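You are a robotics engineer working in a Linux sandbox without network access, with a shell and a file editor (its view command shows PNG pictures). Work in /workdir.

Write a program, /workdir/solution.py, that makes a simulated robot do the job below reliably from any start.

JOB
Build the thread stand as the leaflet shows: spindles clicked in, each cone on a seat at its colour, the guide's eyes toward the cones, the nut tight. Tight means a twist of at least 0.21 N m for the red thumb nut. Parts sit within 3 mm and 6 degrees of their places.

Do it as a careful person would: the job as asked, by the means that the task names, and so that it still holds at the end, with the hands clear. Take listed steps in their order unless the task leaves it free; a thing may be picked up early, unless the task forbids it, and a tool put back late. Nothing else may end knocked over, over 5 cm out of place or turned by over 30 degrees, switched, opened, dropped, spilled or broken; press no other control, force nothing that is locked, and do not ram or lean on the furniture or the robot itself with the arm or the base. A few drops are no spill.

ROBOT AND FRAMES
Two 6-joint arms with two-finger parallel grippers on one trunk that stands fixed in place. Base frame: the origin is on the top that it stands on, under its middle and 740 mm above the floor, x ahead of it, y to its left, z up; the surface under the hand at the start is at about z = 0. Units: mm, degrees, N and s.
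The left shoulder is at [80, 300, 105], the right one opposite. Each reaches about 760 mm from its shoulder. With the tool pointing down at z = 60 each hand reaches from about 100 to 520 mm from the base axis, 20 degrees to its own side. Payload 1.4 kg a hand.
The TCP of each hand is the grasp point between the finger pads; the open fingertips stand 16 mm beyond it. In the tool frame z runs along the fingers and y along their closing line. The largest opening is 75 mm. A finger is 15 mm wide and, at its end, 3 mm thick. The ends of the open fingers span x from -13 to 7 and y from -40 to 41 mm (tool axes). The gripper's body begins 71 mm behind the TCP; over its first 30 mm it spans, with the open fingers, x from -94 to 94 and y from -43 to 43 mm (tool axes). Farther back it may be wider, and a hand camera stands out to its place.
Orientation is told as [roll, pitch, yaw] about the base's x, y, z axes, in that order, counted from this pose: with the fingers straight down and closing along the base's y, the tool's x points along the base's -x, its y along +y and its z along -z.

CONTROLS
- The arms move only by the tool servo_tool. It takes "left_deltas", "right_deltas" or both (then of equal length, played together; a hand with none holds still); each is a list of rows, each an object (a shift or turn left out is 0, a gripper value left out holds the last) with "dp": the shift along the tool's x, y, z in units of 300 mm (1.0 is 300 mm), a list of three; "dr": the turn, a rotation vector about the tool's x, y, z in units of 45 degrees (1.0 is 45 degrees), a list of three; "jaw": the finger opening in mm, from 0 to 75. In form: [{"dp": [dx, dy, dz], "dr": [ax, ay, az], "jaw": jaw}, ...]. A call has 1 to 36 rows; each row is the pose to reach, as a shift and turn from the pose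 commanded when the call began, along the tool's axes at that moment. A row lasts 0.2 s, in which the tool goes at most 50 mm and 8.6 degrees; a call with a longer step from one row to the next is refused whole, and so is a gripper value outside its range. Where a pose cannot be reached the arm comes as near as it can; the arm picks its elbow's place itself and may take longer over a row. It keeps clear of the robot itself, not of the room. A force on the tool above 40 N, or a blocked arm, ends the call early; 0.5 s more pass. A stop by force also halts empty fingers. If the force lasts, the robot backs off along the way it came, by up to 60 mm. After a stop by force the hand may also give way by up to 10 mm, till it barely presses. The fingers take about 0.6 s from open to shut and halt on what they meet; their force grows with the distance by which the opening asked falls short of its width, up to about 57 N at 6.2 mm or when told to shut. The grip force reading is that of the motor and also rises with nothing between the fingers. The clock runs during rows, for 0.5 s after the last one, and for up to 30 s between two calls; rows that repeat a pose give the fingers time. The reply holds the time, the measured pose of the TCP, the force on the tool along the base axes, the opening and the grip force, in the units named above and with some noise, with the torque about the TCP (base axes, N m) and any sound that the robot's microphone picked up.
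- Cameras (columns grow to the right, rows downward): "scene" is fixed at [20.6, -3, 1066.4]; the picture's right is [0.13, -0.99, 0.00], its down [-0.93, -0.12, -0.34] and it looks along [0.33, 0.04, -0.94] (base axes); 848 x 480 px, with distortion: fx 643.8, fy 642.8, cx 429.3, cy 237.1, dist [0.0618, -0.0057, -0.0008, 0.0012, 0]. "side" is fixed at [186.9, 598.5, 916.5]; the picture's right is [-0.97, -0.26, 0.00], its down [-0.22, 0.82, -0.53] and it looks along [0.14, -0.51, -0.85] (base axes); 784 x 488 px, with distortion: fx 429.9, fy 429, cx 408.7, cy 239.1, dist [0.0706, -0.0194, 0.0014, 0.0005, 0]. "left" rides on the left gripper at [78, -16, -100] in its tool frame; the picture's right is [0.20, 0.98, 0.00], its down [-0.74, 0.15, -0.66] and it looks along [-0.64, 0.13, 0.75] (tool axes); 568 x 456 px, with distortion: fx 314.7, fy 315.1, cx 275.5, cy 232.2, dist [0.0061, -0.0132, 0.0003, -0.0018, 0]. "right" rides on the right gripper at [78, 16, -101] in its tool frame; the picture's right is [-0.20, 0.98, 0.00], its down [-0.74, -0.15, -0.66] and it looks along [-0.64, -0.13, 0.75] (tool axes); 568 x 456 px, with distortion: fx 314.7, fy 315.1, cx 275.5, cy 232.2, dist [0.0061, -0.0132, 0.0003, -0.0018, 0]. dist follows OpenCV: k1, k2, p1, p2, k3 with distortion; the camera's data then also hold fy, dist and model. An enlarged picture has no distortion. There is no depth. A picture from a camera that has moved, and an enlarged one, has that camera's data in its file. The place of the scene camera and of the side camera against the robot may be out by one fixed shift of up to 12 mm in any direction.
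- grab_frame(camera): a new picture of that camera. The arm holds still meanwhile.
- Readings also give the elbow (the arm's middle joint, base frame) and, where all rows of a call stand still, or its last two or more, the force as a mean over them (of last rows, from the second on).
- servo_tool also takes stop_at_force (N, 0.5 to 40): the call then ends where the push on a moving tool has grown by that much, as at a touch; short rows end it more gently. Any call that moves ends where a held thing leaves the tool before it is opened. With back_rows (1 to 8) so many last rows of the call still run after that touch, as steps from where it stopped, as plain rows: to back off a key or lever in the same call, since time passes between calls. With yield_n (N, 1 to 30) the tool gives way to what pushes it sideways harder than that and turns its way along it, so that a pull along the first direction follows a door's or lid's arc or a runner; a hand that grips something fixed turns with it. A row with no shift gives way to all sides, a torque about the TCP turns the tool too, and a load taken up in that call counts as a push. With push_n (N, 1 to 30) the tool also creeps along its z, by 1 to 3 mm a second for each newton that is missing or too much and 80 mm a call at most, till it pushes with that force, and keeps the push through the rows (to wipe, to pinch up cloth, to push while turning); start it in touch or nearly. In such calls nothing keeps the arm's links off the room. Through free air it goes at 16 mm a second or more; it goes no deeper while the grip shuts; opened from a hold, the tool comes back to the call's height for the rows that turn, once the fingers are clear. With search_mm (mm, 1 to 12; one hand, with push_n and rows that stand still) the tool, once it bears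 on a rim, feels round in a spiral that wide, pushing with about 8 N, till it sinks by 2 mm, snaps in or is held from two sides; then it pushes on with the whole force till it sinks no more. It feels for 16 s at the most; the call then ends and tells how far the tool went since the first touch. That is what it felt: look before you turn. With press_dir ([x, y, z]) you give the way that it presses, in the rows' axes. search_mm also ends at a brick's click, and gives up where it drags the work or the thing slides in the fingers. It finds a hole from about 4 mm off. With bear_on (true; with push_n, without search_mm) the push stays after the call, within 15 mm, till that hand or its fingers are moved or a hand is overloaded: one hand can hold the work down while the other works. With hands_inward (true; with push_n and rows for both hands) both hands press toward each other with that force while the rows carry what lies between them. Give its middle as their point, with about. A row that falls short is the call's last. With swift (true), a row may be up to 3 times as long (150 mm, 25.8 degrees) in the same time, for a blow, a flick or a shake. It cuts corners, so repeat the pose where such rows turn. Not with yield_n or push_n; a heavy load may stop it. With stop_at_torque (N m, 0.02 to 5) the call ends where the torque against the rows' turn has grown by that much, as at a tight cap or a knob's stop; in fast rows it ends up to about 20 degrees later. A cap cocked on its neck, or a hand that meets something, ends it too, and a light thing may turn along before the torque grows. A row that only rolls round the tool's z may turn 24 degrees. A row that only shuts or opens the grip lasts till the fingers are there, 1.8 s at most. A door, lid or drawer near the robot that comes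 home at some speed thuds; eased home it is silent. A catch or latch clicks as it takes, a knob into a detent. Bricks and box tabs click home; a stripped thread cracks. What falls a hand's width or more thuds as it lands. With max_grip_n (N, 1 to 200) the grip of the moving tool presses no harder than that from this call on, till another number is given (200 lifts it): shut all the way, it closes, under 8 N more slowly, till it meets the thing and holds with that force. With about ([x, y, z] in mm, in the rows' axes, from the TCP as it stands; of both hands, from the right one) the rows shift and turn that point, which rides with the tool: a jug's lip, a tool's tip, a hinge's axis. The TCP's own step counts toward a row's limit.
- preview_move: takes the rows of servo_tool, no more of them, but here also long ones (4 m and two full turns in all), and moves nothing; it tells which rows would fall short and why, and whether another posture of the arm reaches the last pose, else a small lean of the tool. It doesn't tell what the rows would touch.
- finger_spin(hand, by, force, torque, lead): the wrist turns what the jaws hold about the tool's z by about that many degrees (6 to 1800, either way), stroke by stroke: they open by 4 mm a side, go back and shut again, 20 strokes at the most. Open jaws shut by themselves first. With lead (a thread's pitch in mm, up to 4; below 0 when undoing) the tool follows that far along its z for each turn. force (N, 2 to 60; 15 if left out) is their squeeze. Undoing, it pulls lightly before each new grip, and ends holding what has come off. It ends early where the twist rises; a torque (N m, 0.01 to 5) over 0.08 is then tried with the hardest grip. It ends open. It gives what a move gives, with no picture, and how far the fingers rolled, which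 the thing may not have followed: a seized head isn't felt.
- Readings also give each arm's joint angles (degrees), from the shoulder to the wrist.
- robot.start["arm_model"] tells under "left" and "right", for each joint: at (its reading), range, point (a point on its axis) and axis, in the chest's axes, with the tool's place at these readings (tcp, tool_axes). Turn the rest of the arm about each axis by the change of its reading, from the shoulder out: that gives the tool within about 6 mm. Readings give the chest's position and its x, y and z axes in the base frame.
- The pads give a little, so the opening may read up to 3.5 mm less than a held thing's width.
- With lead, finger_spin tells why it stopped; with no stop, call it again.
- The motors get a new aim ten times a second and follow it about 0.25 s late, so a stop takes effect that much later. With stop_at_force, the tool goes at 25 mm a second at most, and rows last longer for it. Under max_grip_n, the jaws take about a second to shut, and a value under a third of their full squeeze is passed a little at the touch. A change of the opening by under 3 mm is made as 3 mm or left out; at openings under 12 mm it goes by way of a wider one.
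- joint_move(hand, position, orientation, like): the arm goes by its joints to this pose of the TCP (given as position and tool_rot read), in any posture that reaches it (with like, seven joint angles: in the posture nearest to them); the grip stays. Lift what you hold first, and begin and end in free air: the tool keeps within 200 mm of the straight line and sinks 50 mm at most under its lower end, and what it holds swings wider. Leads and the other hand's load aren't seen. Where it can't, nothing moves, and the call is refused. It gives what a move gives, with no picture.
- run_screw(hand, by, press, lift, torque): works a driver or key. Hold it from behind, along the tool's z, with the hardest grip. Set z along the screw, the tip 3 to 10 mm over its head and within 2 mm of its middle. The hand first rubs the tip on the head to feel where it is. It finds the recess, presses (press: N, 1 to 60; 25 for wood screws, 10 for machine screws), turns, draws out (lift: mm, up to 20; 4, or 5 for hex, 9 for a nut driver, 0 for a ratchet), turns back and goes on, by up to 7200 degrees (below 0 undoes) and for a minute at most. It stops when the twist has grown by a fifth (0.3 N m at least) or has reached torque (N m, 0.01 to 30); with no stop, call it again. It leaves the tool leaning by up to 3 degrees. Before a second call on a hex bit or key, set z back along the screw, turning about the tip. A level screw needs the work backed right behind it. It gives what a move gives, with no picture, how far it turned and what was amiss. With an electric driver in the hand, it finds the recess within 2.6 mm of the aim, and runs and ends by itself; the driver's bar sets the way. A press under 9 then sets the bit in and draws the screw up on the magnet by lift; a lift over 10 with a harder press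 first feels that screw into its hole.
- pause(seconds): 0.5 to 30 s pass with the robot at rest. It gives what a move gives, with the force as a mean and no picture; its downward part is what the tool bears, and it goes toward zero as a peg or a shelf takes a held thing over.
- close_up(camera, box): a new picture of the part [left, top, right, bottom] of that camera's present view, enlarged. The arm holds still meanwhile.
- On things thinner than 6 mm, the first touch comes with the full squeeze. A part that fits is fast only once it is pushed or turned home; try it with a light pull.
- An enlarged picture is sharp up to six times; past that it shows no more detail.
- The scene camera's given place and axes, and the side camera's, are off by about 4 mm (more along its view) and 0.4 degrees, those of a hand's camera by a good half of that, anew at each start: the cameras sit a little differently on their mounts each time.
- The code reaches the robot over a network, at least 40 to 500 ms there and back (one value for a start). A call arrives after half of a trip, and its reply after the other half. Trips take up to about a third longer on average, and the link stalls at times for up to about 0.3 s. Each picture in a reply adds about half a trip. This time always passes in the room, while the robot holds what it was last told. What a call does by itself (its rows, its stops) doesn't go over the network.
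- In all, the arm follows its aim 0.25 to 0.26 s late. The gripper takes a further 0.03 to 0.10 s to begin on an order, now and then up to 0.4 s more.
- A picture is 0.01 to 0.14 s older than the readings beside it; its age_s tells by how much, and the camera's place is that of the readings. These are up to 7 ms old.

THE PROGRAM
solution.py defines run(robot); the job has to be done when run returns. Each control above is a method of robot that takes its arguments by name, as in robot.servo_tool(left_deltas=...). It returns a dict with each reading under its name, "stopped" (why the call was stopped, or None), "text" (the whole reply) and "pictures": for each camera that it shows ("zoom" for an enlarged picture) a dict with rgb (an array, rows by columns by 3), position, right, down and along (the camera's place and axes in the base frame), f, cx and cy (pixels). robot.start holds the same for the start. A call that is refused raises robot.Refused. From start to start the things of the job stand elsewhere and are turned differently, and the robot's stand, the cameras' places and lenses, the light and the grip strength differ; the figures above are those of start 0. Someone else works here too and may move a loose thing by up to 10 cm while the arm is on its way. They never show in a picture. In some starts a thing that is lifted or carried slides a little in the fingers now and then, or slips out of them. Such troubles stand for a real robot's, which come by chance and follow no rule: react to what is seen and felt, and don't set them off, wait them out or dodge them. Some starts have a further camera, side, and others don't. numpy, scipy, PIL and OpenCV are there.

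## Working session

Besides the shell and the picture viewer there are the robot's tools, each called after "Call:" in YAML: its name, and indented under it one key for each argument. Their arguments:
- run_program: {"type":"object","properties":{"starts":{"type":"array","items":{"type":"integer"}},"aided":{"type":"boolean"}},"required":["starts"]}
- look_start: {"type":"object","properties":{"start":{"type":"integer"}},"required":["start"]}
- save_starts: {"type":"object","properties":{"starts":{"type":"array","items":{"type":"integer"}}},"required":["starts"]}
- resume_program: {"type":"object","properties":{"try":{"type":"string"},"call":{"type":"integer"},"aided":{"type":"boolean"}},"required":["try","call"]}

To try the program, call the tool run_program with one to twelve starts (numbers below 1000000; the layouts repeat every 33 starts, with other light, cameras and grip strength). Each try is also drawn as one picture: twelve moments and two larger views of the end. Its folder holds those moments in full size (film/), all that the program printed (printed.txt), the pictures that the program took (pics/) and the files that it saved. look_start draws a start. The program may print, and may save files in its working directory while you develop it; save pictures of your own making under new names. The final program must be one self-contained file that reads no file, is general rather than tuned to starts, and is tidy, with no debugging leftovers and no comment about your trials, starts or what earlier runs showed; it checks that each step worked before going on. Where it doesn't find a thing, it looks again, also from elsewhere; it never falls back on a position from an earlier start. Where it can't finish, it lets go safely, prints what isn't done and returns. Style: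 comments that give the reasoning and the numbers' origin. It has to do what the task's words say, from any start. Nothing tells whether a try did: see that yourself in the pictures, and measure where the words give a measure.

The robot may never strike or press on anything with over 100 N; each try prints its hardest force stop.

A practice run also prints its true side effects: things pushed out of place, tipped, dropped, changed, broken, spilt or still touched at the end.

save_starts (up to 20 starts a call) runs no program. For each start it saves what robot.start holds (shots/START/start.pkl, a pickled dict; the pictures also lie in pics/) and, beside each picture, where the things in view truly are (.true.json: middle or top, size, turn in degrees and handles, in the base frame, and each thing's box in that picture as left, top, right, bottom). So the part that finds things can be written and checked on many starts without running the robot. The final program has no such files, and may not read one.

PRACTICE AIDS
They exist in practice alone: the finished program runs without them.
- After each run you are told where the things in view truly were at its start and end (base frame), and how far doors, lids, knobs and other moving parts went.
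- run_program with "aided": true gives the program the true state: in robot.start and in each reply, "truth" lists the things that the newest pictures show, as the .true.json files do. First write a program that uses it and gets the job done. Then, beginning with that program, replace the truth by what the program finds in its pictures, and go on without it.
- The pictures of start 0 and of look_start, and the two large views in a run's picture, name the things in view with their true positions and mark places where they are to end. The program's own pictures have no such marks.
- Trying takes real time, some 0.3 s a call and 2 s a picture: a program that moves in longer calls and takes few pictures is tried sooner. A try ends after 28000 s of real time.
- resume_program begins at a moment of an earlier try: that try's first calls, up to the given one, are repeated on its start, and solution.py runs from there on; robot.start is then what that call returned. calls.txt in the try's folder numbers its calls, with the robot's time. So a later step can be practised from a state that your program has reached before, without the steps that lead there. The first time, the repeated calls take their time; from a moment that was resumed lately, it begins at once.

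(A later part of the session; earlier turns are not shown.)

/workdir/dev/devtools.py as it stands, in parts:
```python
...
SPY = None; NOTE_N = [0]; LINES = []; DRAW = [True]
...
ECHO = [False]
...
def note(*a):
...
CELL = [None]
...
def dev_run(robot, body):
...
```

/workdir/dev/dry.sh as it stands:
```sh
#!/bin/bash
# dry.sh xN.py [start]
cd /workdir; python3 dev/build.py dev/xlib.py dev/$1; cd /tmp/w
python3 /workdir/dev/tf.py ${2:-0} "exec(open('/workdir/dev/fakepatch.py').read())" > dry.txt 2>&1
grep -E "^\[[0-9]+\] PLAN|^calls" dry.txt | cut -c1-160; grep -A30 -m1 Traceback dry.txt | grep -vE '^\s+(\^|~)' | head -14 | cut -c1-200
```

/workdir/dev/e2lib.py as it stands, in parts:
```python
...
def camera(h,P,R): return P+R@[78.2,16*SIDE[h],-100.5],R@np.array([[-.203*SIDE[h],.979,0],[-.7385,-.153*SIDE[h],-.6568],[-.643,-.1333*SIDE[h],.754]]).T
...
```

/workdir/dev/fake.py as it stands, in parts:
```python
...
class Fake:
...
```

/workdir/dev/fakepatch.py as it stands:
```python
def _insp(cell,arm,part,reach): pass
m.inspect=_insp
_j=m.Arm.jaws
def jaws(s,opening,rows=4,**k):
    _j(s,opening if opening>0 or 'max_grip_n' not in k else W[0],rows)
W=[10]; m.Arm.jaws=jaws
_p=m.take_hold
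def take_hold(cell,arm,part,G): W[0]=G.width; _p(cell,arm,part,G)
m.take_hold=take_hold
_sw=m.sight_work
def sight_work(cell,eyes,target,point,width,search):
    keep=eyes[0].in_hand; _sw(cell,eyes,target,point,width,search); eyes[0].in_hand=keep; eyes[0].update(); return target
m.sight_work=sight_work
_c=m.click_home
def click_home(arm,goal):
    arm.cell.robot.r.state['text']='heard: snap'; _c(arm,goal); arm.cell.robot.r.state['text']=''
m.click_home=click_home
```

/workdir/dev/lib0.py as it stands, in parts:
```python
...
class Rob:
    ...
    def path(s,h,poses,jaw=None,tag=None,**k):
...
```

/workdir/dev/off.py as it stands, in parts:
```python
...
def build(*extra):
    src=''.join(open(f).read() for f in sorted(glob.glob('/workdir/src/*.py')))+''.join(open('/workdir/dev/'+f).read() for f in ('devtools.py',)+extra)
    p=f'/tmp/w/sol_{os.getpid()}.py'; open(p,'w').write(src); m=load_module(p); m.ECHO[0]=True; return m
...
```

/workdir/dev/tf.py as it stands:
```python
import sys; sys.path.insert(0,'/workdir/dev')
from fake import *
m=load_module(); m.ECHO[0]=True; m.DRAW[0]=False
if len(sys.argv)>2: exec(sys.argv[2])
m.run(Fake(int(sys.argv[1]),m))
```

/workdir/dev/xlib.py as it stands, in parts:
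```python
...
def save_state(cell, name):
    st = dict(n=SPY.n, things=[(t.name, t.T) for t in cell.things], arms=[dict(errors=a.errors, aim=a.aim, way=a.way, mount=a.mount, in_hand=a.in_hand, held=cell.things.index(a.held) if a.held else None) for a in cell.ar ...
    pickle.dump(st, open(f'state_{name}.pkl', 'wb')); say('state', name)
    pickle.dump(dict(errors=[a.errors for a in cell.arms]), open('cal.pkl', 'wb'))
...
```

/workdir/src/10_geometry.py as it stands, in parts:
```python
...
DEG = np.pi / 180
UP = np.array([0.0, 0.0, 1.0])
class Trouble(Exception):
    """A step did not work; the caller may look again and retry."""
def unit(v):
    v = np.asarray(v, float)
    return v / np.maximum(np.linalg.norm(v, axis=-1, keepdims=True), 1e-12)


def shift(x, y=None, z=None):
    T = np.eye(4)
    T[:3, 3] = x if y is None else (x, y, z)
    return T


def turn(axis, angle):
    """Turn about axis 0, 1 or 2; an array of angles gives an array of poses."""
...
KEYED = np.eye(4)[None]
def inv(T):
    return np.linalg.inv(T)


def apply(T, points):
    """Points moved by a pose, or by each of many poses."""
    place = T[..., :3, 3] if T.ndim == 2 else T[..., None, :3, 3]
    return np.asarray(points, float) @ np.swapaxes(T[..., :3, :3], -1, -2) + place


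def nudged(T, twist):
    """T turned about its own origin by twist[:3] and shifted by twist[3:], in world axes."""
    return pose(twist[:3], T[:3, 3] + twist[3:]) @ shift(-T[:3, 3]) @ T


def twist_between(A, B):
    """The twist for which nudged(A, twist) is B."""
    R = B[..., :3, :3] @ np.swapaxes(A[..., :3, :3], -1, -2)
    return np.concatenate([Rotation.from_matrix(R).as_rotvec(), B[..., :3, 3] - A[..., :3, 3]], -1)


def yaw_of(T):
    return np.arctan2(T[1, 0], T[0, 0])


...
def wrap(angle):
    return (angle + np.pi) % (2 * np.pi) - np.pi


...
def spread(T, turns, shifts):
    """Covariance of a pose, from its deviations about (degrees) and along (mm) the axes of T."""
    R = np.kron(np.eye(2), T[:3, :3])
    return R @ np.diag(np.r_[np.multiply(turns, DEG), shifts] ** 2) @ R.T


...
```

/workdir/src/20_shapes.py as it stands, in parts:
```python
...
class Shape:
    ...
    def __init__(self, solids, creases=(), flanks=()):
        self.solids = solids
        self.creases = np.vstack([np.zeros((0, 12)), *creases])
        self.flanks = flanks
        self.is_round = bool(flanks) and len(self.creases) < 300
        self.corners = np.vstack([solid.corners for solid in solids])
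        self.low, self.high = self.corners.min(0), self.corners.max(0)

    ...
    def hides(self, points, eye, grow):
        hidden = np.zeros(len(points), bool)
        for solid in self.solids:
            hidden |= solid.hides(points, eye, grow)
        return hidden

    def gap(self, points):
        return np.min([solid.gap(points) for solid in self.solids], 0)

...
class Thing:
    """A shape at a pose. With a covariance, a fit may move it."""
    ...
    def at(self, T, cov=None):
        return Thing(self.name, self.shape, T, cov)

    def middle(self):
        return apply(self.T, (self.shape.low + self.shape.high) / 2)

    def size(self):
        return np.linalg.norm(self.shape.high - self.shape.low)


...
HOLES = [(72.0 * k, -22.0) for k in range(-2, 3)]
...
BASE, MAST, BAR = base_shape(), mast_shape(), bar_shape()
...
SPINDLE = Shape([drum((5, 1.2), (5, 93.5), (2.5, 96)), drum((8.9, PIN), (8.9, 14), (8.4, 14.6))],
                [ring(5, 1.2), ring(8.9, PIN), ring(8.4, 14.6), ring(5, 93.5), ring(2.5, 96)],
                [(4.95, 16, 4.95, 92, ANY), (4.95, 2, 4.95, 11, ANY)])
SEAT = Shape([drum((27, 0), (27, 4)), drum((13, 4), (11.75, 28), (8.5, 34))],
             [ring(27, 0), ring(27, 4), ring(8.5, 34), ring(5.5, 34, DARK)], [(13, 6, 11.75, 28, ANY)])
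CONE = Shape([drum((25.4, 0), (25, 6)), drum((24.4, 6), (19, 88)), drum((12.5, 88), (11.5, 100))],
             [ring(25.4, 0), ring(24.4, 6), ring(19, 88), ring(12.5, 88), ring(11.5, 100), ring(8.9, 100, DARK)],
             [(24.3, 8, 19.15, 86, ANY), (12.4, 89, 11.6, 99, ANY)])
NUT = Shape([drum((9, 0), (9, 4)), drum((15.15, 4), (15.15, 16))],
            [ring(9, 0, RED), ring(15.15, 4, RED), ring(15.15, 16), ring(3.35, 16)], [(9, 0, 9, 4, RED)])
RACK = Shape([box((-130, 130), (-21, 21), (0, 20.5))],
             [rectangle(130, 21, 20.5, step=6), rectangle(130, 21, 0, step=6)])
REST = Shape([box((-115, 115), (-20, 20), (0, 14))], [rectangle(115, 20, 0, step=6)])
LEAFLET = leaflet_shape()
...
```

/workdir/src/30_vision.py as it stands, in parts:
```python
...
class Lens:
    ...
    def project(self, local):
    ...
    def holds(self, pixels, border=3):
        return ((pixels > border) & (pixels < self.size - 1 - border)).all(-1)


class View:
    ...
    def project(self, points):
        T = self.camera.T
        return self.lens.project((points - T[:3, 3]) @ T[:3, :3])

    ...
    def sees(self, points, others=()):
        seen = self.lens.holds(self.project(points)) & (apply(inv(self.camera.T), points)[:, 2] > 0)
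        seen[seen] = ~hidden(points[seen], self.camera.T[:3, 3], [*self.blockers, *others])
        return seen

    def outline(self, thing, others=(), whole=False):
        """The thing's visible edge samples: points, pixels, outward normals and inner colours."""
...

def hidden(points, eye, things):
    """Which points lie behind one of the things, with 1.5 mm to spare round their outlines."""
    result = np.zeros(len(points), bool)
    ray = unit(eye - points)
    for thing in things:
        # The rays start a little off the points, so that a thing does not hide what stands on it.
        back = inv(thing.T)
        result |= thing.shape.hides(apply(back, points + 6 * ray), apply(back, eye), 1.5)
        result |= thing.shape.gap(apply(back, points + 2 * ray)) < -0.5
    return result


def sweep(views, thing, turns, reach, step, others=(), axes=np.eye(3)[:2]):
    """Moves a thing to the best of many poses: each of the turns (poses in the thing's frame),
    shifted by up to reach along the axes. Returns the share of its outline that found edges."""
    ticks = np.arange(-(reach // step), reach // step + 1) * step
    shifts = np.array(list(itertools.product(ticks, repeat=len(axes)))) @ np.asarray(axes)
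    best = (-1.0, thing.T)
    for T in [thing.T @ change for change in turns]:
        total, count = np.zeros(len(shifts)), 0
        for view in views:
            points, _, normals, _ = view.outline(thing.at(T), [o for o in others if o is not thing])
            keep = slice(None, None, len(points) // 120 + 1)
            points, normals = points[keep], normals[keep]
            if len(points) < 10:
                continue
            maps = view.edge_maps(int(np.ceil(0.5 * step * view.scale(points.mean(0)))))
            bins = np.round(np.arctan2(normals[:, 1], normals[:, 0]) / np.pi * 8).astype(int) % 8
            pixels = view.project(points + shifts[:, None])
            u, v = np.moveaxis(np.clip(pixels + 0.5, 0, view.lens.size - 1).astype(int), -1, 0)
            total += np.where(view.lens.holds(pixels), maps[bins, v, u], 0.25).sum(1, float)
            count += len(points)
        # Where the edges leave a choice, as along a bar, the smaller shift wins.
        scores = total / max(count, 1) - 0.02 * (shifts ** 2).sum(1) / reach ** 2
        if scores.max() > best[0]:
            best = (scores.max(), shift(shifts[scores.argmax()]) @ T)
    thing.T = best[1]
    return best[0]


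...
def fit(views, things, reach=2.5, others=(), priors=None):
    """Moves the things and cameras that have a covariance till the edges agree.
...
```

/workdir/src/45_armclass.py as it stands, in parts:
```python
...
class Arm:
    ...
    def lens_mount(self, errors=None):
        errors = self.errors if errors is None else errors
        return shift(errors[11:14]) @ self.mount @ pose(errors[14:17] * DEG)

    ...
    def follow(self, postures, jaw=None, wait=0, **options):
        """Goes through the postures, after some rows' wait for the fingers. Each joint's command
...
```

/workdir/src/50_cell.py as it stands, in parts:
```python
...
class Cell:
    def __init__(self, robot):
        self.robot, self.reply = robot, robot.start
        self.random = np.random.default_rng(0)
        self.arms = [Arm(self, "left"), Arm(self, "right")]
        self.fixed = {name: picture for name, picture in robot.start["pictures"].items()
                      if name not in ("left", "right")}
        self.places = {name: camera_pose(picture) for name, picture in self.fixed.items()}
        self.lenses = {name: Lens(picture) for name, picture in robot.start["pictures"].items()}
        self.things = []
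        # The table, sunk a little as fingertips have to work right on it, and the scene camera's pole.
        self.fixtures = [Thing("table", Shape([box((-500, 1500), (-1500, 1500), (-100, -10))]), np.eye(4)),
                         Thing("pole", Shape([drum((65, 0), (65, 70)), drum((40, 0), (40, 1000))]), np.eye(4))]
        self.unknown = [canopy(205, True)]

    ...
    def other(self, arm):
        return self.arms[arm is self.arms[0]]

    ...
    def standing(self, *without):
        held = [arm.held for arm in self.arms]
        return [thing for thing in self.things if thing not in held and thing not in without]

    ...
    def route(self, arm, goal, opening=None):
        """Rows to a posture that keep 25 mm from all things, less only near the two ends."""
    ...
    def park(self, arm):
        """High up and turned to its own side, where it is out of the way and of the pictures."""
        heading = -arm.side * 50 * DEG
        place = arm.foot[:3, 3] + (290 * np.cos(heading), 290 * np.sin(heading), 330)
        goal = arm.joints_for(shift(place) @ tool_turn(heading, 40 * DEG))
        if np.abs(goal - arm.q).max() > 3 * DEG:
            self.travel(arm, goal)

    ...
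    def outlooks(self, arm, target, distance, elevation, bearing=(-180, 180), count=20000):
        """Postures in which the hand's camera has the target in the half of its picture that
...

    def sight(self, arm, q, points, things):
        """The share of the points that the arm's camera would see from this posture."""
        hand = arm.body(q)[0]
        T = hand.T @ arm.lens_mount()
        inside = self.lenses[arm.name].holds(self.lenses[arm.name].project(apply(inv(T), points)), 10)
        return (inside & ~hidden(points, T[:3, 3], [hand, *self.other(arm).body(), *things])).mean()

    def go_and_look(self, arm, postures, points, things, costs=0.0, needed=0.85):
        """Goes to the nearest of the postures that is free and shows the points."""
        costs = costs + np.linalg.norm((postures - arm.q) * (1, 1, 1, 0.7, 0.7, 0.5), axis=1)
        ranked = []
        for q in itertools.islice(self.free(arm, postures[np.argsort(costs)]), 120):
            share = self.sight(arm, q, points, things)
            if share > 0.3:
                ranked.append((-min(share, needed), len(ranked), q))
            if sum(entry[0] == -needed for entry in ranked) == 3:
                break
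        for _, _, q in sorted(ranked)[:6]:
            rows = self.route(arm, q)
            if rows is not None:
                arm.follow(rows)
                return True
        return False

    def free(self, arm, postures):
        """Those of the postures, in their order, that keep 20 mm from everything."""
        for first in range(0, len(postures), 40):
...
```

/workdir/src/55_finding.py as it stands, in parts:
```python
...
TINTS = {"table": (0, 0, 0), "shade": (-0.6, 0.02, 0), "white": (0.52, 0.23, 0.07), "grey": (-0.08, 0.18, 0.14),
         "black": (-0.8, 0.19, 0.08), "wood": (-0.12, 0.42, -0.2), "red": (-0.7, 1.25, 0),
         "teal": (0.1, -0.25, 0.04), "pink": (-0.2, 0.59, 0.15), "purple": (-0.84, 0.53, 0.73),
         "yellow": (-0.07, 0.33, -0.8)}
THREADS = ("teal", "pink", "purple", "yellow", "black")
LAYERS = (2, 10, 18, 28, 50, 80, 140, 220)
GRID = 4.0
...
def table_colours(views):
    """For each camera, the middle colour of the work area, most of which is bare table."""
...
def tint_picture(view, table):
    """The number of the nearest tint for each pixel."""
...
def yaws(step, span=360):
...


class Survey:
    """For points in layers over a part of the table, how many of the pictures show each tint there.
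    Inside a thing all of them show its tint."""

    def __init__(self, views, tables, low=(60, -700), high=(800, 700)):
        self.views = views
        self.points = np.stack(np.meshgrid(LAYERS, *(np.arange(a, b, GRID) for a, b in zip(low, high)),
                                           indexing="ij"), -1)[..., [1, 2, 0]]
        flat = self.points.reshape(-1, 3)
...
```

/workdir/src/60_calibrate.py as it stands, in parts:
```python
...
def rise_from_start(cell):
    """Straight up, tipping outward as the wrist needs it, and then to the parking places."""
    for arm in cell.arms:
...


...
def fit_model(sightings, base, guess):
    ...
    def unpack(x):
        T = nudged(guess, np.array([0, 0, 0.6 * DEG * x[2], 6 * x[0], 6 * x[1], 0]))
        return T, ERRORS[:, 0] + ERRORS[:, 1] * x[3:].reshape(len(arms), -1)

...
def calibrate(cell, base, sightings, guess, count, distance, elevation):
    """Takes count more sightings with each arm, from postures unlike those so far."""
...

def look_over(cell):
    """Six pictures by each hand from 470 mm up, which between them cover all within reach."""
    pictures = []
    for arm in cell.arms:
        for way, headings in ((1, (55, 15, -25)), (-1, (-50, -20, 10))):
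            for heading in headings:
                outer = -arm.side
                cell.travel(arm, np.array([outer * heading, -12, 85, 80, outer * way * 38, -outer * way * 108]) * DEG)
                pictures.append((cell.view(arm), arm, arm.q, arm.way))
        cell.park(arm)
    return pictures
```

View /workdir/dev/m1.png

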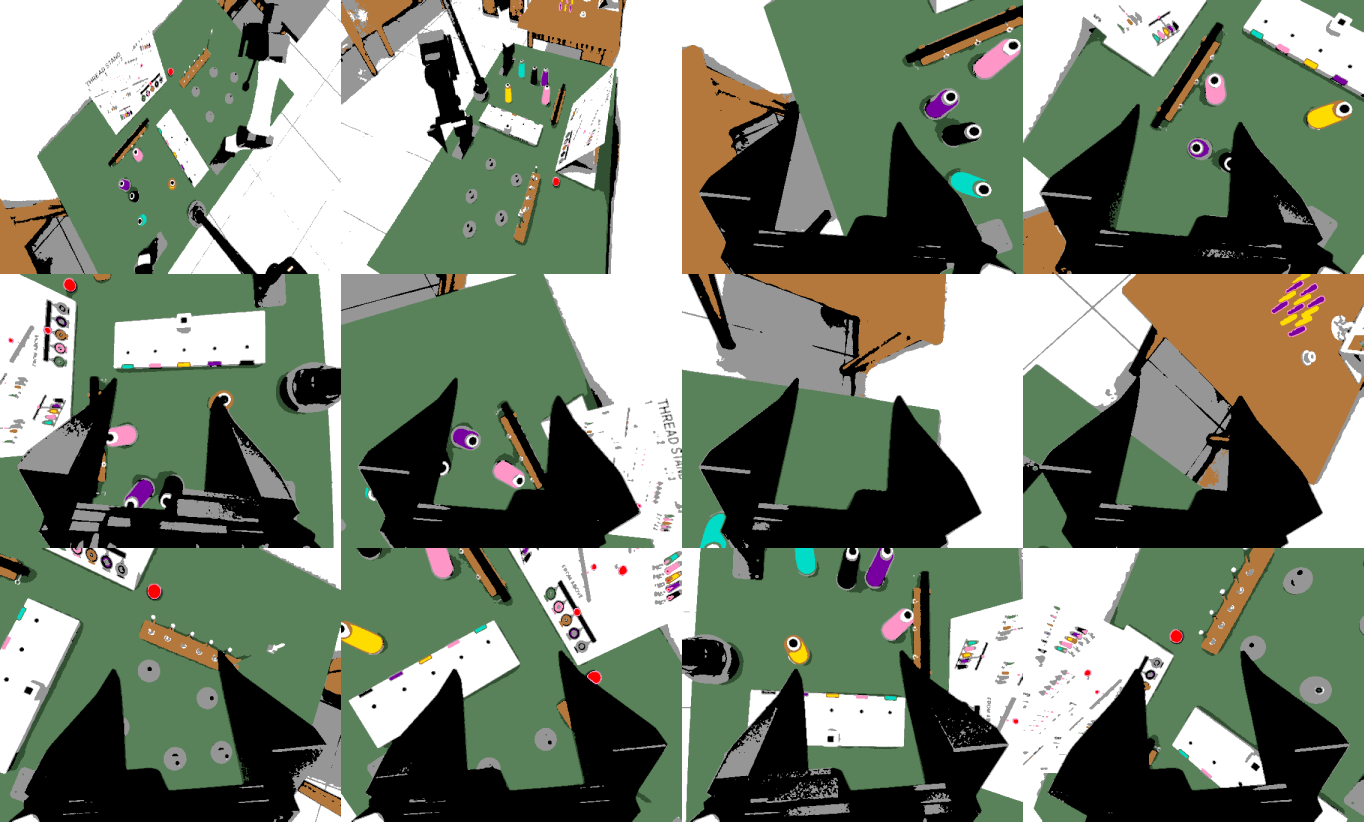

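```bash
cd /workdir; python3 - <<'E'
p='/workdir/src/20_shapes.py'; s=open(p).read()
s=s.replace('''        self.is_round = bool(flanks) and len(self.creases) < 300
''','')
s=s.replace('''        for solid in self.solids:
            hidden |= solid.hides(points, eye, grow)
        return hidden
''','''        rays = unit(points - eye)
        for solid in self.solids:
            # Only rays that pass its bounding sphere need the full test.
            offset = solid.middle - eye
            near = ~hidden & (offset @ offset - (rays @ offset) ** 2 < (solid.radius + 3) ** 2)
            hidden[near] = solid.hides(points[near], eye, grow)
        return hidden
''')
open(p,'w').write(s)
p='/workdir/src/30_vision.py'; s=open(p).read()
old=s[s.index('def hidden('):s.index('def sweep(')]
new='''def hidden(points, eye, things):
    """Which points lie behind one of the things, with 1.5 mm to spare round their outlines."""
    result = np.zeros(len(points), bool)
    rays = unit(eye - points)
    for thing in things:
        offset = thing.middle() - eye
        near = np.flatnonzero(~result & (offset @ offset - (rays @ offset) ** 2 < (thing.size() / 2 + 3) ** 2))
        if len(near):
            # The rays start a little off the points, so that a thing does not hide what stands on it.
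            back = inv(thing.T)
            result[near] = (thing.shape.hides(apply(back, points[near] + 6 * rays[near]), apply(back, eye), 1.5)
                            | (thing.shape.gap(apply(back, points[near] + 2 * rays[near])) < -0.5))
    return result


'''
s=s.replace(old,new)
open(p,'w').write(s)
p='/workdir/src/60_calibrate.py'; s=open(p).read()
s=s[:s.index('\n\ndef look_over')]
s=s.replace("T = nudged(guess, np.array([0, 0, 0.6 * DEG * x[2], 6 * x[0], 6 * x[1], 0]))","T = nudged(guess, np.array([0, 0, DEG * x[2], 10 * x[0], 10 * x[1], 0]))")
open(p,'w').write(s)
p='/workdir/src/50_cell.py'; s=open(p).read()
s=s.replace("        self.things = []\n","        self.things, self.tables = [], {}\n")
open(p,'w').write(s)
p='/workdir/src/55_finding.py'; s=open(p).read()
s=s[:s.index('class Survey')]
s+='''def look_over(cell, low, high, times):
    """Takes pictures from above till each point of an area that a hand can reach is in so many."""
    points = np.array([(x, y, 10.0) for x in np.arange(low[0], high[0], 25) for y in np.arange(low[1], high[1], 25)])
    reaches = np.array([np.linalg.norm(points - arm.foot[:3, 3], axis=1) for arm in cell.arms])
    lacking = times * ((reaches.min(0) > 80) & (reaches.min(0) < 640) & (np.linalg.norm(points, axis=1) > 110))
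    views = []
    for arm, reach in zip(cell.arms, reaches):
        mine = (reach <= reaches.min(0)) | bool(cell.other(arm).held)
        if not (lacking * mine).any():
            continue
        postures = np.vstack([cell.outlooks(arm, target, (300, 560), (50, 88), count=1000)
                              for target in cell.random.choice(points[lacking * mine > 0], 40)])
        postures = np.array(list(itertools.islice(cell.free(arm, cell.random.permutation(postures)), 300)))
        covers = np.array([cell.sight(arm, q, points, cell.standing(), 680) for q in postures])
        while len(postures):
            gains = covers @ (np.maximum(lacking, 0) * mine)
            k = np.argmax(gains / (2 + np.abs(postures - arm.q).max(1)))
            if gains[k] < 6:
                break
            rows = cell.route(arm, postures[k])
            if rows is not None:
                arm.follow(rows)
                views.append(cell.view(arm))
                views[-1].blockers += [each.held.at(each.held.T) for each in cell.arms if each.held]
                lacking = lacking - covers[k]
            covers[k] = False
        cell.park(arm)
    cell.tables = table_colours(views) | cell.tables
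    return views


class Survey:
    """For points in layers over an area, the share of the pictures that show each tint there.
    Inside a thing, all of them show its tint."""

    def __init__(self, views, tables, low, high):
        self.views = views
        self.points = np.stack(np.meshgrid(LAYERS, *(np.arange(a, b, GRID) for a, b in zip(low, high)),
                                           indexing="ij"), -1)[..., [1, 2, 0]]
        counts = np.zeros((len(TINTS), *self.points.shape[:3]), np.float32)
        coarse = self.points[:, ::3, ::3]
        for view in views:
            seen = view.sees(coarse.reshape(-1, 3)).reshape(coarse.shape[:3]).repeat(3, 1).repeat(3, 2)
            cells = np.nonzero(seen[:, 1:counts.shape[2], 1:counts.shape[3]])
            u, v = np.clip(view.project(self.points[cells]) + 0.5, 0, view.lens.size - 1).astype(int).T
            counts[(tint_picture(view, tables[view.camera.name])[v, u], *cells)] += 1
        self.shares = dict(zip(TINTS, counts / (counts.sum(0) + 0.3)))

    def places(self, shape, tint, poses, known):
        """Scores and poses, best first, at which the shape is filled with its tint and its foot is
        not ringed by it. The poses tell how it may lie; they are shifted all over the area."""
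        share = self.shares[tint].copy()
        for thing in known:
            near = np.linalg.norm(self.points - thing.middle(), axis=-1) < thing.size() / 2 + 6
            near[near] = thing.shape.gap(apply(inv(thing.T), self.points[near])) < 4
            share[near] = 0
        half = int(np.linalg.norm(shape.corners, axis=1).max() / GRID) + 6
        plane = np.moveaxis(np.mgrid[-half:half + 1, -half:half + 1, :1] * GRID, 0, -1)[:, :, 0]
        scores = np.zeros((len(poses), *share.shape[1:]), np.float32)
        for score, T in zip(scores, poses):
            gaps = np.array([shape.gap(apply(inv(T), plane + UP * z)) for z in LAYERS])
            inside = gaps <= 0
            around = (gaps > 8) & (gaps < 20) & (inside.any((1, 2)).cumsum() == 1)[:, None, None]
            for layer, kernel in zip(share, inside / inside.sum() - around / around.sum()):
                if kernel.any():
                    score += cv2.filter2D(layer, -1, kernel.astype(np.float32), borderType=cv2.BORDER_CONSTANT)
        best, which = scores.max(0), scores.argmax(0)
        peaks = np.argwhere((best == cv2.dilate(best, np.ones((7, 7), np.uint8))) & (best > 0.15))
        return sorted(((best[i, j], shift(*self.points[0, i, j, :2], 0) @ poses[which[i, j]]) for i, j in peaks),
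                      key=lambda place: -place[0])

    def confirm(self, thing, turns, known, reach):
        """Fits a thing that lies about right to the edges. Returns the share of them that it found."""
        views = [view for view in self.views if len(view.outline(thing, known)[0]) > 20]
        sweep(views, thing, turns, reach, reach / 5, known)
        thing.cov = lying(thing)
        for _ in range(2):
            fit(views, [thing], 4, known)
        return sweep(views, thing.at(thing.T), KEYED, 1, 2, known)

    def find(self, name, shape, tint, poses, known, variants=KEYED, tries=4):
        """The best match for a thing, or None. Variants are turns that its colour cannot tell apart."""
        best, merit = None, 0
        for colour, T in self.places(shape, tint, poses, known)[:tries]:
            for variant in variants if colour + 1.6 > merit else ():
                thing = Thing(name, shape, T @ variant)
                turns = inv(thing.T) @ [nudged(thing.T, np.r_[UP * a * DEG, 0, 0, 0]) for a in range(-3, 4)]
                edges = self.confirm(thing, turns if len(poses) > 1 else KEYED, known, 8 + thing.size() / 30)
                note("candidate", [thing], float(colour), float(edges))
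                if edges > 0.42 and thing.seen > 20 and colour + 2 * edges > merit:
                    best, merit = thing, colour + 2 * edges
        return best


def lying(thing):
    """How a thing may differ from where it was found. Only the bar may lie off the table top."""
    cov = spread(np.eye(4), (0.01, 0.01, 3), (6, 6, 0.2))
    if thing.shape is BAR:
        cov += spread(thing.T, (1, 4, 4), (0, 0, 0)) + spread(np.eye(4), (0, 0, 0), (0, 0, 7))
    return cov


TABLE = (60, -700), (800, 700)
END_FOR_END = turn(2, [0, np.pi])


def bar_rolls(*degrees):
    return [shift(5.8 * UP) @ flip @ turn(0, roll * DEG) @ shift(-5.8 * UP) for roll in degrees for flip in END_FOR_END]


def find_base(cell):
    """In one picture at a time, as the cameras' places do not agree before they are calibrated."""
    fixed = [cell.view(name) for name in cell.fixed]
    cell.tables = table_colours(fixed)
    for views in (lambda: fixed, lambda: look_over(cell, (120, -350), (520, 350), 2)):
        for view in views():
            base = Survey([view], cell.tables, (60, -500), (600, 500)).find(
                "base", BASE, "white", yaws(4, 180), [], END_FOR_END, 2)
            if base and base.support > 0.7 and base.seen > 150:
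                return base
    raise Trouble("the base is not to be seen")


def find_rack(survey, known):
    """The rack with the five spindles and the mast, which stand in it 42 mm apart. Bright steel
    mirrors the table, so it is told by its edges alone."""
    rack = survey.find("rack", RACK, "wood", yaws(4, 180), known)
    if not rack:
        return []
    loads = [[Thing("mast", MAST, rack.T @ flip @ shift(105, 0, 7)),
              *(Thing("spindle", SPINDLE, rack.T @ flip @ shift(x, 0, 9)) for x in range(-105, 64, 42))]
             for flip in END_FOR_END]
    scores = [np.mean([survey.confirm(part.at(part.T), KEYED, [rack, *known], 3) for part in load[:2]])
              for load in loads]
    note("rack ends", scores)
    return [rack, *loads[np.argmax(scores)]] if max(scores) > 0.35 else []


def find_all(cell, views):
    """All that the pictures show, the base first. Large things come first, as they hide others."""
    survey, known = Survey(views, cell.tables, *TABLE), cell.things[:1]

    def seek(name, shape, tint, poses, variants=KEYED):
        known.extend(filter(None, [survey.find(name, shape, tint, poses, known, variants)]))

    seek("leaflet", LEAFLET, "white", turn(2, np.arange(-130, -49, 4) * DEG))
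    known += find_rack(survey, known)
    seek("bar", BAR, "black", shift(7 * UP) @ yaws(3, 180), bar_rolls(0, -90))
    seek("rest", REST, "wood", yaws(4, 180))
    for tint in THREADS:
        seek(f"{tint} cone", CONE, tint, KEYED)
    for _ in HOLES:
        seek("seat", SEAT, "grey", KEYED)
    seek("nut", NUT, "red", KEYED)
    # What stands on the table sets the cameras right, and these then give the bar's height.
    loose = [thing for thing in known[1:] if thing.cov is not None]
    for view in views:
        view.camera.cov = spread(view.camera.T, [0.3] * 3, [2.5] * 3)
    for thing in loose:
        thing.cov = lying(thing)
    fit(views, [known[0].at(known[0].T), *loose], 4, [thing for thing in known[1:] if thing not in loose])
    return known
'''
open(p,'w').write(s)
p='/workdir/src/50_cell.py'; s=open(p).read()
old=s[s.index('    def sight('):s.index('    def go_and_look(')]
new='''    def sight(self, arm, q, points, things, farthest=np.inf):
        """Which of the points the arm's camera would see from this posture."""
        hand, _, _, *arm_links = arm.body(q)
        T, lens = hand.T @ arm.lens_mount(), self.lenses[arm.name]
        local = apply(inv(T), points)
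        seen = lens.holds(lens.project(local), 10) & (local[:, 2] > 0) & (np.linalg.norm(local, axis=1) < farthest)
        seen[seen] = ~hidden(points[seen], T[:3, 3], [hand, *arm_links, *self.other(arm).body(), *things])
        return seen

'''
s=s.replace(old,new).replace("share = self.sight(arm, q, points, things)\n","share = self.sight(arm, q, points, things).mean()\n")
open(p,'w').write(s)
E
cat > dev/x10.py <<'E'
def keep_views(views, name):
    pickle.dump([(v.n, v.camera.name, v.T0, [(b.name, b.T) for b in v.blockers]) for v in views], open(name, 'wb'))
def body(robot):
    cell = CELL[0] = Cell(robot); fake = type(robot.r).__name__ == "Fake"; DRAW[0] = False
    rise_from_start(cell)
    base = find_base(cell); guess = base.T; cell.things = [base]; note('PLAN base', [base])
    sightings = {arm: [] for arm in cell.arms}
    if not fake: calibrate(cell, base, sightings, guess, 4, (280, 450), (30, 88))
    note('PLAN cal', twist_between(guess, base.T), SPY.clock); save_state(cell, 'high'); n0 = SPY.n
    views = look_over(cell, (110, -680), (640, 680), 3); note('PLAN views', len(views), SPY.clock)
    pickle.dump(dict(errors=[a.errors for a in cell.arms], base=base.T, n0=n0, tables=cell.tables), open('cal.pkl', 'wb'))
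    if fake: return
    cell.things = find_all(cell, views)
    print(len(views), 'views', collections.Counter(t.name.split()[-1] for t in cell.things))
def run(robot): dev_run(robot, body)
E
time dev/dry.sh x10.py 20; grep cand /tmp/w/dry.txt
```

```text
[8] PLAN base <base [ 266.9 -123.3    0.1] lean 0.0 yaw 177.8 sup 1.00/348>
[8] PLAN cal rot[0. 0. 0.] mm[0. 0. 0.] 11.20
[64] PLAN views 26 98.40
calls 64 clock 98 real 5 cpu 7
[8] candidate <base [ 266.9 -123.3    0.1] lean 0.0 yaw 177.8 sup 1.00/348> 0.72 0.82
[8] candidate <base [ 266.7 -131.4    0.1] lean 0.0 yaw -2.2 sup 0.35/123> 0.72 0.44
real	0m6.909s
user	0m7.281s
sys	0m0.561s
```

```bash
cd /workdir; sed -i 's/if gains\[k\] < 6:/if gains[k] < 4 + 0.008 * len(points):/' src/55_finding.py; sed -i 's/(640, 680), 3)/(640, 680), 2)/' dev/x10.py; dev/dry.sh x10.py 20;  dev/dry.sh x10.py 3
cat > /tmp/w/b.py <<'E'
import sys; sys.path.insert(0,'/workdir/dev')
from off import *
m=build('xlib.py'); m.ECHO[0]=False
for n in range(40):
    if n%33==5: continue
    F=Fake(n,m); c=m.Cell(F); t=[t for t in F.start['truth'] if 'base' in t['name']][0]
    m.look_over=lambda *a:[]
    try: b=m.find_base(c); print(n,(b.T[:2,3]-t['centre'][:2]).round(),round(m.wrap(m.yaw_of(b.T)-t['yaw']*m.DEG)/m.DEG,1),round(b.support,2),b.seen,end=' | ')
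    except m.Trouble: print(n,'NONE',m.LINES[-2:])
E
python3 /tmp/w/b.py
```

```text
[8] PLAN base <base [ 266.9 -123.3    0.1] lean 0.0 yaw 177.8 sup 1.00/348>
[8] PLAN cal rot[0. 0. 0.] mm[0. 0. 0.] 11.20
[44] PLAN views 16 69.80
calls 44 clock 70 real 5 cpu 6
[8] PLAN base <base [ 250.9 -201.8    0.1] lean 0.0 yaw 90.4 sup 1.00/344>
[8] PLAN cal rot[0. 0. 0.] mm[0. 0. 0.] 11.80
[44] PLAN views 15 71.30
calls 44 clock 71 real 5 cpu 6
0 [ 3. -1.] 0.6 1.0 347 | 1 [6. 5.] -0.3 1.0 319 | 2 [7. 4.] -0.1 1.0 352 | 3 [-6.  4.] 0.4 1.0 345 | 4 [-0.  7.] 0.1 1.0 353 | 6 [ 2. 11.] 0.5 0.99 349 | 7 [-8. -0.] 0.1 1.0 353 | 8 [-2. -2.] -0.2 1.0 326 | 9 [4. 2.] 0.6 1.0 347 | 10 [ 3. -3.] 0.2 1.0 334 | 11 [-9.  3.] -0.3 0.99 351 | 12 [1. 4.] -0.1 1.0 347 | 13 [15.  0.] -0.1 1.0 353 | 14 [-1.  3.] 0.7 1.0 353 | 15 [-6. -8.] 0.1 1.0 346 | 16 [-7. 11.] -0.1 1.0 353 | 17 [3. 1.] 0.2 1.0 348 | 18 [-4. -0.] 0.2 1.0 348 | 19 [4. 6.] 0.5 1.0 347 | 20 [5. 6.] -0.2 1.0 348 | 21 [ -6. -10.] 0.1 0.97 344 | 22 [-11.   1.] -0.1 1.0 332 | 23 [ 5. -5.] 0.1 1.0 348 | 24 [ 1. -9.] 0.4 1.0 348 | 25 [ 5. -5.] 0.5 0.98 332 | 26 [-7.  1.] 0.3 0.99 351 | 27 [-5.  9.] -0.2 0.94 291 | 28 [ 5. -3.] -0.3 0.98 347 | 29 [  0. -13.] 0.5 1.0 338 | 30 [-11.  -4.] -0.3 1.0 353 | 31 [ 4. -9.] 0.1 1.0 353 | 32 [-5. -3.] 0.6 1.0 353 | 33 [-5.  1.] 0.4 0.88 307 | 34 [22. -6.] -0.3 0.82 170 | 35 [3. 6.] -0.3 0.97 343 | 36 [-2.  6.] -0.3 0.98 324 | 37 [-1. -1.] -0.5 0.95 331 | 39 [-11.   1.] 0.1 1.0 347 | 
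```

Call:
run_program:
  starts: [22,16,34,27,13,29]

```text
start 22: the program ran to its end; ended at 50 s after 20 calls; force stops 0; side effects: none; picture: runs/023_start22/film.png
truly, at the start (base frame, mm): thread stand base middle [247.0, -226.0, 20.0], turned 72.0 degrees; grey cone seat middle [229.0, -471.0, 17.0], turned -23.0 degrees; teal thread cone middle [160.0, 166.0, 50.0], turned -113.0 degrees; grey cone seat middle [317.0, -481.0, 17.0], turned 101.0 degrees; pink thread cone middle [416.0, 14.0, 50.0], turned 32.0 degrees; grey cone seat middle [168.0, -594.0, 17.0], turned -75.0 degrees; yellow thread cone middle [85.0, -74.0, 50.0], turned 134.0 degrees; grey cone seat middle [421.0, -335.0, 17.0], turned -10.0 degrees; purple thread cone middle [303.0, 54.0, 50.0], turned 95.0 degrees; grey cone seat middle [430.0, -581.0, 17.0], turned 11.0 degrees; black thread cone middle [257.0, 139.0, 50.0], turned 67.0 degrees; square mast middle [485.0, -615.0, 104.0], turned -90.0 degrees; thread guide bar middle [552.0, 78.0, 23.0], turned -83.0 degrees; steel spindle middle [485.0, -405.0, 57.0], turned 90.0 degrees; steel spindle middle [485.0, -447.0, 57.0], turned 90.0 degrees; steel spindle middle [485.0, -489.0, 57.0], turned 90.0 degrees
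truly, at the end (base frame, mm): thread stand base middle [247.0, -226.0, 20.0], turned 72.0 degrees; grey cone seat middle [229.0, -471.0, 17.0], turned -23.0 degrees; teal thread cone middle [160.0, 166.0, 50.0], turned -113.0 degrees; grey cone seat middle [317.0, -481.0, 17.0], turned 101.0 degrees; pink thread cone middle [416.0, 14.0, 50.0], turned 32.0 degrees; grey cone seat middle [168.0, -594.0, 17.0], turned -75.0 degrees; yellow thread cone middle [85.0, -74.0, 50.0], turned 134.0 degrees; grey cone seat middle [421.0, -335.0, 17.0], turned -10.0 degrees; purple thread cone middle [303.0, 54.0, 50.0], turned 95.0 degrees; grey cone seat middle [430.0, -581.0, 17.0], turned 11.0 degrees; black thread cone middle [257.0, 139.0, 50.0], turned 67.0 degrees; square mast middle [485.0, -615.0, 104.0], turned -90.0 degrees; thread guide bar middle [552.0, 78.0, 23.0], turned -83.0 degrees; steel spindle middle [485.0, -405.0, 57.0], turned 90.0 degrees; steel spindle middle [485.0, -447.0, 57.0], turned 90.0 degrees; steel spindle middle [485.0, -489.0, 57.0], turned 90.0 degrees
Traceback (most recent call last):
  File "solution.py", line 1774, in dev_run
    try: body(SPY)
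         ~~~~^^^^^
  File "solution.py", line 1817, in body
    if not fake: calibrate(cell, base, sightings, guess, 4, (280, 450), (30, 88))
                 ~~~~~~~~~^^^^^^^^^^^^^^^^^^^^^^^^^^^^^^^^^^^^^^^^^^^^^^^^^^^^^^^
  File "solution.py", line 1311, in calibrate
    raise Trouble(f"the {arm.name} camera does not show the base clearly")
<run_path>.Trouble: the right camera does not show the base clearly

calls 20 clock 50 real 37 cpu 5

start 16: the program ran to its end; ended at 159 s after 63 calls; force stops 0; side effects: none; picture: runs/023_start16/film.png
truly, at the start (base frame, mm): thread stand base middle [355.0, -110.0, 20.0], turned 99.0 degrees; grey cone seat middle [209.0, -276.0, 17.0], turned 73.0 degrees; teal thread cone middle [272.0, 400.0, 50.0], turned -85.0 degrees; grey cone seat middle [253.0, -405.0, 17.0], turned -124.0 degrees; pink thread cone middle [313.0, 226.0, 50.0], turned 128.0 degrees; grey cone seat middle [256.0, -524.0, 17.0], turned 74.0 degrees; yellow thread cone middle [168.0, 104.0, 50.0], turned 96.0 degrees; grey cone seat middle [380.0, -366.0, 17.0], turned 38.0 degrees; purple thread cone middle [358.0, 319.0, 50.0], turned -32.0 degrees; grey cone seat middle [419.0, -539.0, 17.0], turned -159.0 degrees; black thread cone middle [164.0, 187.0, 50.0], turned -40.0 degrees; square mast middle [485.0, -515.0, 104.0], turned -90.0 degrees; thread guide bar middle [505.0, 183.0, 20.0], turned 92.0 degrees; steel spindle middle [485.0, -305.0, 57.0], turned 90.0 degrees; steel spindle middle [485.0, -347.0, 57.0], turned 90.0 degrees; steel spindle middle [485.0, -389.0, 57.0], turned 90.0 degrees
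truly, at the end (base frame, mm): thread stand base middle [355.0, -110.0, 20.0], turned 99.0 degrees; grey cone seat middle [209.0, -276.0, 17.0], turned 73.0 degrees; teal thread cone middle [272.0, 400.0, 50.0], turned -85.0 degrees; grey cone seat middle [253.0, -405.0, 17.0], turned -124.0 degrees; pink thread cone middle [313.0, 226.0, 50.0], turned 128.0 degrees; grey cone seat middle [256.0, -524.0, 17.0], turned 74.0 degrees; yellow thread cone middle [168.0, 104.0, 50.0], turned 96.0 degrees; grey cone seat middle [380.0, -366.0, 17.0], turned 38.0 degrees; purple thread cone middle [358.0, 319.0, 50.0], turned -32.0 degrees; grey cone seat middle [419.0, -539.0, 17.0], turned -159.0 degrees; black thread cone middle [164.0, 187.0, 50.0], turned -40.0 degrees; square mast middle [485.0, -515.0, 104.0], turned -90.0 degrees; thread guide bar middle [505.0, 183.0, 20.0], turned 92.0 degrees; steel spindle middle [485.0, -305.0, 57.0], turned 90.0 degrees; steel spindle middle [485.0, -347.0, 57.0], turned 90.0 degrees; steel spindle middle [485.0, -389.0, 57.0], turned 90.0 degrees
15 views Counter({'spindle': 5, 'cone': 5, 'seat': 5, 'base': 1, 'leaflet': 1, 'rack': 1, 'mast': 1, 'bar': 1, 'nut': 1})
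calls 63 clock 158 real 176 cpu 41

start 34: the program ran to its end; ended at 147 s after 65 calls; force stops 0; side effects: none; picture: runs/023_start34/film.png
truly, at the start (base frame, mm): thread stand base middle [233.0, 10.0, 20.0], turned -59.0 degrees; grey cone seat middle [210.0, -245.0, 17.0], turned -136.0 degrees; teal thread cone middle [299.0, 503.0, 50.0], turned -130.0 degrees; grey cone seat middle [303.0, -301.0, 17.0], turned 99.0 degrees; pink thread cone middle [404.0, 285.0, 50.0], turned -148.0 degrees; grey cone seat middle [284.0, -503.0, 17.0], turned 86.0 degrees; yellow thread cone middle [282.0, 278.0, 50.0], turned -9.0 degrees; grey cone seat middle [489.0, -139.0, 17.0], turned 117.0 degrees; purple thread cone middle [430.0, 372.0, 50.0], turned 95.0 degrees; grey cone seat middle [421.0, -372.0, 17.0], turned 153.0 degrees; black thread cone middle [284.0, 362.0, 50.0], turned 16.0 degrees; square mast middle [485.0, -415.0, 104.0], turned -90.0 degrees; thread guide bar middle [524.0, 130.0, 6.0], turned -89.0 degrees; steel spindle middle [485.0, -205.0, 57.0], turned 90.0 degrees; steel spindle middle [485.0, -247.0, 57.0], turned 90.0 degrees; steel spindle middle [485.0, -289.0, 57.0], turned 90.0 degrees
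truly, at the end (base frame, mm): thread stand base middle [233.0, 10.0, 20.0], turned -59.0 degrees; grey cone seat middle [210.0, -245.0, 17.0], turned -136.0 degrees; teal thread cone middle [299.0, 503.0, 50.0], turned -130.0 degrees; grey cone seat middle [303.0, -301.0, 17.0], turned 99.0 degrees; pink thread cone middle [404.0, 285.0, 50.0], turned -148.0 degrees; grey cone seat middle [284.0, -503.0, 17.0], turned 86.0 degrees; yellow thread cone middle [282.0, 278.0, 50.0], turned -9.0 degrees; grey cone seat middle [489.0, -139.0, 17.0], turned 117.0 degrees; purple thread cone middle [430.0, 372.0, 50.0], turned 95.0 degrees; grey cone seat middle [421.0, -372.0, 17.0], turned 153.0 degrees; black thread cone middle [284.0, 362.0, 50.0], turned 16.0 degrees; square mast middle [485.0, -415.0, 104.0], turned -90.0 degrees; thread guide bar middle [524.0, 130.0, 6.0], turned -89.0 degrees; steel spindle middle [485.0, -205.0, 57.0], turned 90.0 degrees; steel spindle middle [485.0, -247.0, 57.0], turned 90.0 degrees; steel spindle middle [485.0, -289.0, 57.0], turned 90.0 degrees
14 views Counter({'spindle': 5, 'cone': 5, 'seat': 5, 'base': 1, 'leaflet': 1, 'rack': 1, 'mast': 1, 'bar': 1, 'rest': 1, 'nut': 1})
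calls 65 clock 147 real 177 cpu 43

start 27: the program ran to its end; ended at 138 s after 61 calls; force stops 0; side effects: none; picture: runs/023_start27/film.png
truly, at the start (base frame, mm): thread stand base middle [344.0, 21.0, 20.0], turned -87.0 degrees; grey cone seat middle [162.0, -161.0, 17.0], turned -97.0 degrees; teal thread cone middle [136.0, 397.0, 50.0], turned 153.0 degrees; grey cone seat middle [292.0, -376.0, 17.0], turned 71.0 degrees; pink thread cone middle [445.0, 313.0, 50.0], turned -71.0 degrees; grey cone seat middle [298.0, -525.0, 17.0], turned -103.0 degrees; yellow thread cone middle [151.0, 209.0, 50.0], turned 105.0 degrees; grey cone seat middle [304.0, -288.0, 17.0], turned -12.0 degrees; purple thread cone middle [364.0, 372.0, 50.0], turned 161.0 degrees; grey cone seat middle [394.0, -377.0, 17.0], turned 26.0 degrees; black thread cone middle [363.0, 280.0, 50.0], turned 98.0 degrees; square mast middle [485.0, -415.0, 104.0], turned -90.0 degrees; thread guide bar middle [533.0, 159.0, 19.0], turned 89.0 degrees; steel spindle middle [485.0, -205.0, 57.0], turned 90.0 degrees; steel spindle middle [485.0, -247.0, 57.0], turned 90.0 degrees; steel spindle middle [485.0, -289.0, 57.0], turned 90.0 degrees
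truly, at the end (base frame, mm): thread stand base middle [344.0, 21.0, 20.0], turned -87.0 degrees; grey cone seat middle [162.0, -161.0, 17.0], turned -97.0 degrees; teal thread cone middle [136.0, 397.0, 50.0], turned 153.0 degrees; grey cone seat middle [292.0, -376.0, 17.0], turned 71.0 degrees; pink thread cone middle [445.0, 313.0, 50.0], turned -71.0 degrees; grey cone seat middle [298.0, -525.0, 17.0], turned -103.0 degrees; yellow thread cone middle [151.0, 209.0, 50.0], turned 105.0 degrees; grey cone seat middle [304.0, -288.0, 17.0], turned -12.0 degrees; purple thread cone middle [364.0, 372.0, 50.0], turned 161.0 degrees; grey cone seat middle [394.0, -377.0, 17.0], turned 26.0 degrees; black thread cone middle [363.0, 280.0, 50.0], turned 98.0 degrees; square mast middle [485.0, -415.0, 104.0], turned -90.0 degrees; thread guide bar middle [533.0, 159.0, 19.0], turned 89.0 degrees; steel spindle middle [485.0, -205.0, 57.0], turned 90.0 degrees; steel spindle middle [485.0, -247.0, 57.0], turned 90.0 degrees; steel spindle middle [485.0, -289.0, 57.0], turned 90.0 degrees
14 views Counter({'spindle': 5, 'cone': 5, 'seat': 5, 'base': 1, 'leaflet': 1, 'rack': 1, 'mast': 1, 'bar': 1, 'rest': 1, 'nut': 1})
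calls 61 clock 138 real 167 cpu 42

start 13: the program ran to its end; ended at 154 s after 70 calls; force stops 0; side effects: none; picture: runs/023_start13/film.png
truly, at the start (base frame, mm): thread stand base middle [270.0, -78.0, 20.0], turned 129.0 degrees; grey cone seat middle [190.0, -373.0, 17.0], turned -73.0 degrees; teal thread cone middle [246.0, 366.0, 50.0], turned -151.0 degrees; grey cone seat middle [276.0, -340.0, 17.0], turned 113.0 degrees; pink thread cone middle [378.0, 152.0, 50.0], turned 95.0 degrees; grey cone seat middle [285.0, -635.0, 17.0], turned 94.0 degrees; yellow thread cone middle [191.0, 160.0, 50.0], turned 7.0 degrees; grey cone seat middle [546.0, -261.0, 17.0], turned -45.0 degrees; purple thread cone middle [389.0, 240.0, 50.0], turned 110.0 degrees; grey cone seat middle [414.0, -423.0, 17.0], turned 66.0 degrees; black thread cone middle [221.0, 243.0, 50.0], turned -160.0 degrees; square mast middle [485.0, -515.0, 104.0], turned -90.0 degrees; thread guide bar middle [487.0, 150.0, 20.0], turned -90.0 degrees; steel spindle middle [485.0, -305.0, 57.0], turned 90.0 degrees; steel spindle middle [485.0, -347.0, 57.0], turned 90.0 degrees; steel spindle middle [485.0, -389.0, 57.0], turned 90.0 degrees
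truly, at the end (base frame, mm): thread stand base middle [270.0, -78.0, 20.0], turned 129.0 degrees; grey cone seat middle [190.0, -373.0, 17.0], turned -73.0 degrees; teal thread cone middle [246.0, 366.0, 50.0], turned -151.0 degrees; grey cone seat middle [276.0, -340.0, 17.0], turned 113.0 degrees; pink thread cone middle [378.0, 152.0, 50.0], turned 95.0 degrees; grey cone seat middle [285.0, -635.0, 17.0], turned 94.0 degrees; yellow thread cone middle [191.0, 160.0, 50.0], turned 7.0 degrees; grey cone seat middle [546.0, -261.0, 17.0], turned -45.0 degrees; purple thread cone middle [389.0, 240.0, 50.0], turned 110.0 degrees; grey cone seat middle [414.0, -423.0, 17.0], turned 66.0 degrees; black thread cone middle [221.0, 243.0, 50.0], turned -160.0 degrees; square mast middle [485.0, -515.0, 104.0], turned -90.0 degrees; thread guide bar middle [487.0, 150.0, 20.0], turned -90.0 degrees; steel spindle middle [485.0, -305.0, 57.0], turned 90.0 degrees; steel spindle middle [485.0, -347.0, 57.0], turned 90.0 degrees; steel spindle middle [485.0, -389.0, 57.0], turned 90.0 degrees
16 views Counter({'spindle': 5, 'cone': 5, 'seat': 5, 'base': 1, 'leaflet': 1, 'rack': 1, 'mast': 1, 'bar': 1, 'rest': 1, 'nut': 1})
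calls 70 clock 154 real 176 cpu 42

start 29: the program ran to its end; ended at 173 s after 68 calls; force stops 0; side effects: none; picture: runs/023_start29/film.png
truly, at the start (base frame, mm): thread stand base middle [272.0, 68.0, 20.0], turned 149.0 degrees; grey cone seat middle [277.0, -130.0, 17.0], turned 7.0 degrees; teal thread cone middle [101.0, 562.0, 50.0], turned -23.0 degrees; grey cone seat middle [144.0, -206.0, 17.0], turned -36.0 degrees; pink thread cone middle [366.0, 348.0, 50.0], turned 96.0 degrees; grey cone seat middle [192.0, -303.0, 17.0], turned -130.0 degrees; yellow thread cone middle [246.0, 343.0, 50.0], turned -145.0 degrees; grey cone seat middle [411.0, -178.0, 17.0], turned 65.0 degrees; purple thread cone middle [292.0, 454.0, 50.0], turned 133.0 degrees; grey cone seat middle [317.0, -255.0, 17.0], turned -156.0 degrees; black thread cone middle [189.0, 481.0, 50.0], turned 6.0 degrees; square mast middle [485.0, -315.0, 104.0], turned -90.0 degrees; thread guide bar middle [494.0, 398.0, 20.0], turned -98.0 degrees; steel spindle middle [485.0, -105.0, 57.0], turned 90.0 degrees; steel spindle middle [485.0, -147.0, 57.0], turned 90.0 degrees; steel spindle middle [485.0, -189.0, 57.0], turned 90.0 degrees
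truly, at the end (base frame, mm): thread stand base middle [272.0, 68.0, 20.0], turned 149.0 degrees; grey cone seat middle [277.0, -130.0, 17.0], turned 7.0 degrees; teal thread cone middle [101.0, 562.0, 50.0], turned -23.0 degrees; grey cone seat middle [144.0, -206.0, 17.0], turned -36.0 degrees; pink thread cone middle [366.0, 348.0, 50.0], turned 96.0 degrees; grey cone seat middle [192.0, -303.0, 17.0], turned -130.0 degrees; yellow thread cone middle [246.0, 343.0, 50.0], turned -145.0 degrees; grey cone seat middle [411.0, -178.0, 17.0], turned 65.0 degrees; purple thread cone middle [292.0, 454.0, 50.0], turned 133.0 degrees; grey cone seat middle [317.0, -255.0, 17.0], turned -156.0 degrees; black thread cone middle [189.0, 481.0, 50.0], turned 6.0 degrees; square mast middle [485.0, -315.0, 104.0], turned -90.0 degrees; thread guide bar middle [494.0, 398.0, 20.0], turned -98.0 degrees; steel spindle middle [485.0, -105.0, 57.0], turned 90.0 degrees; steel spindle middle [485.0, -147.0, 57.0], turned 90.0 degrees; steel spindle middle [485.0, -189.0, 57.0], turned 90.0 degrees
16 views Counter({'spindle': 5, 'cone': 5, 'seat': 5, 'base': 1, 'rack': 1, 'mast': 1, 'bar': 1, 'rest': 1, 'nut': 1})
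calls 68 clock 173 real 183 cpu 40
```

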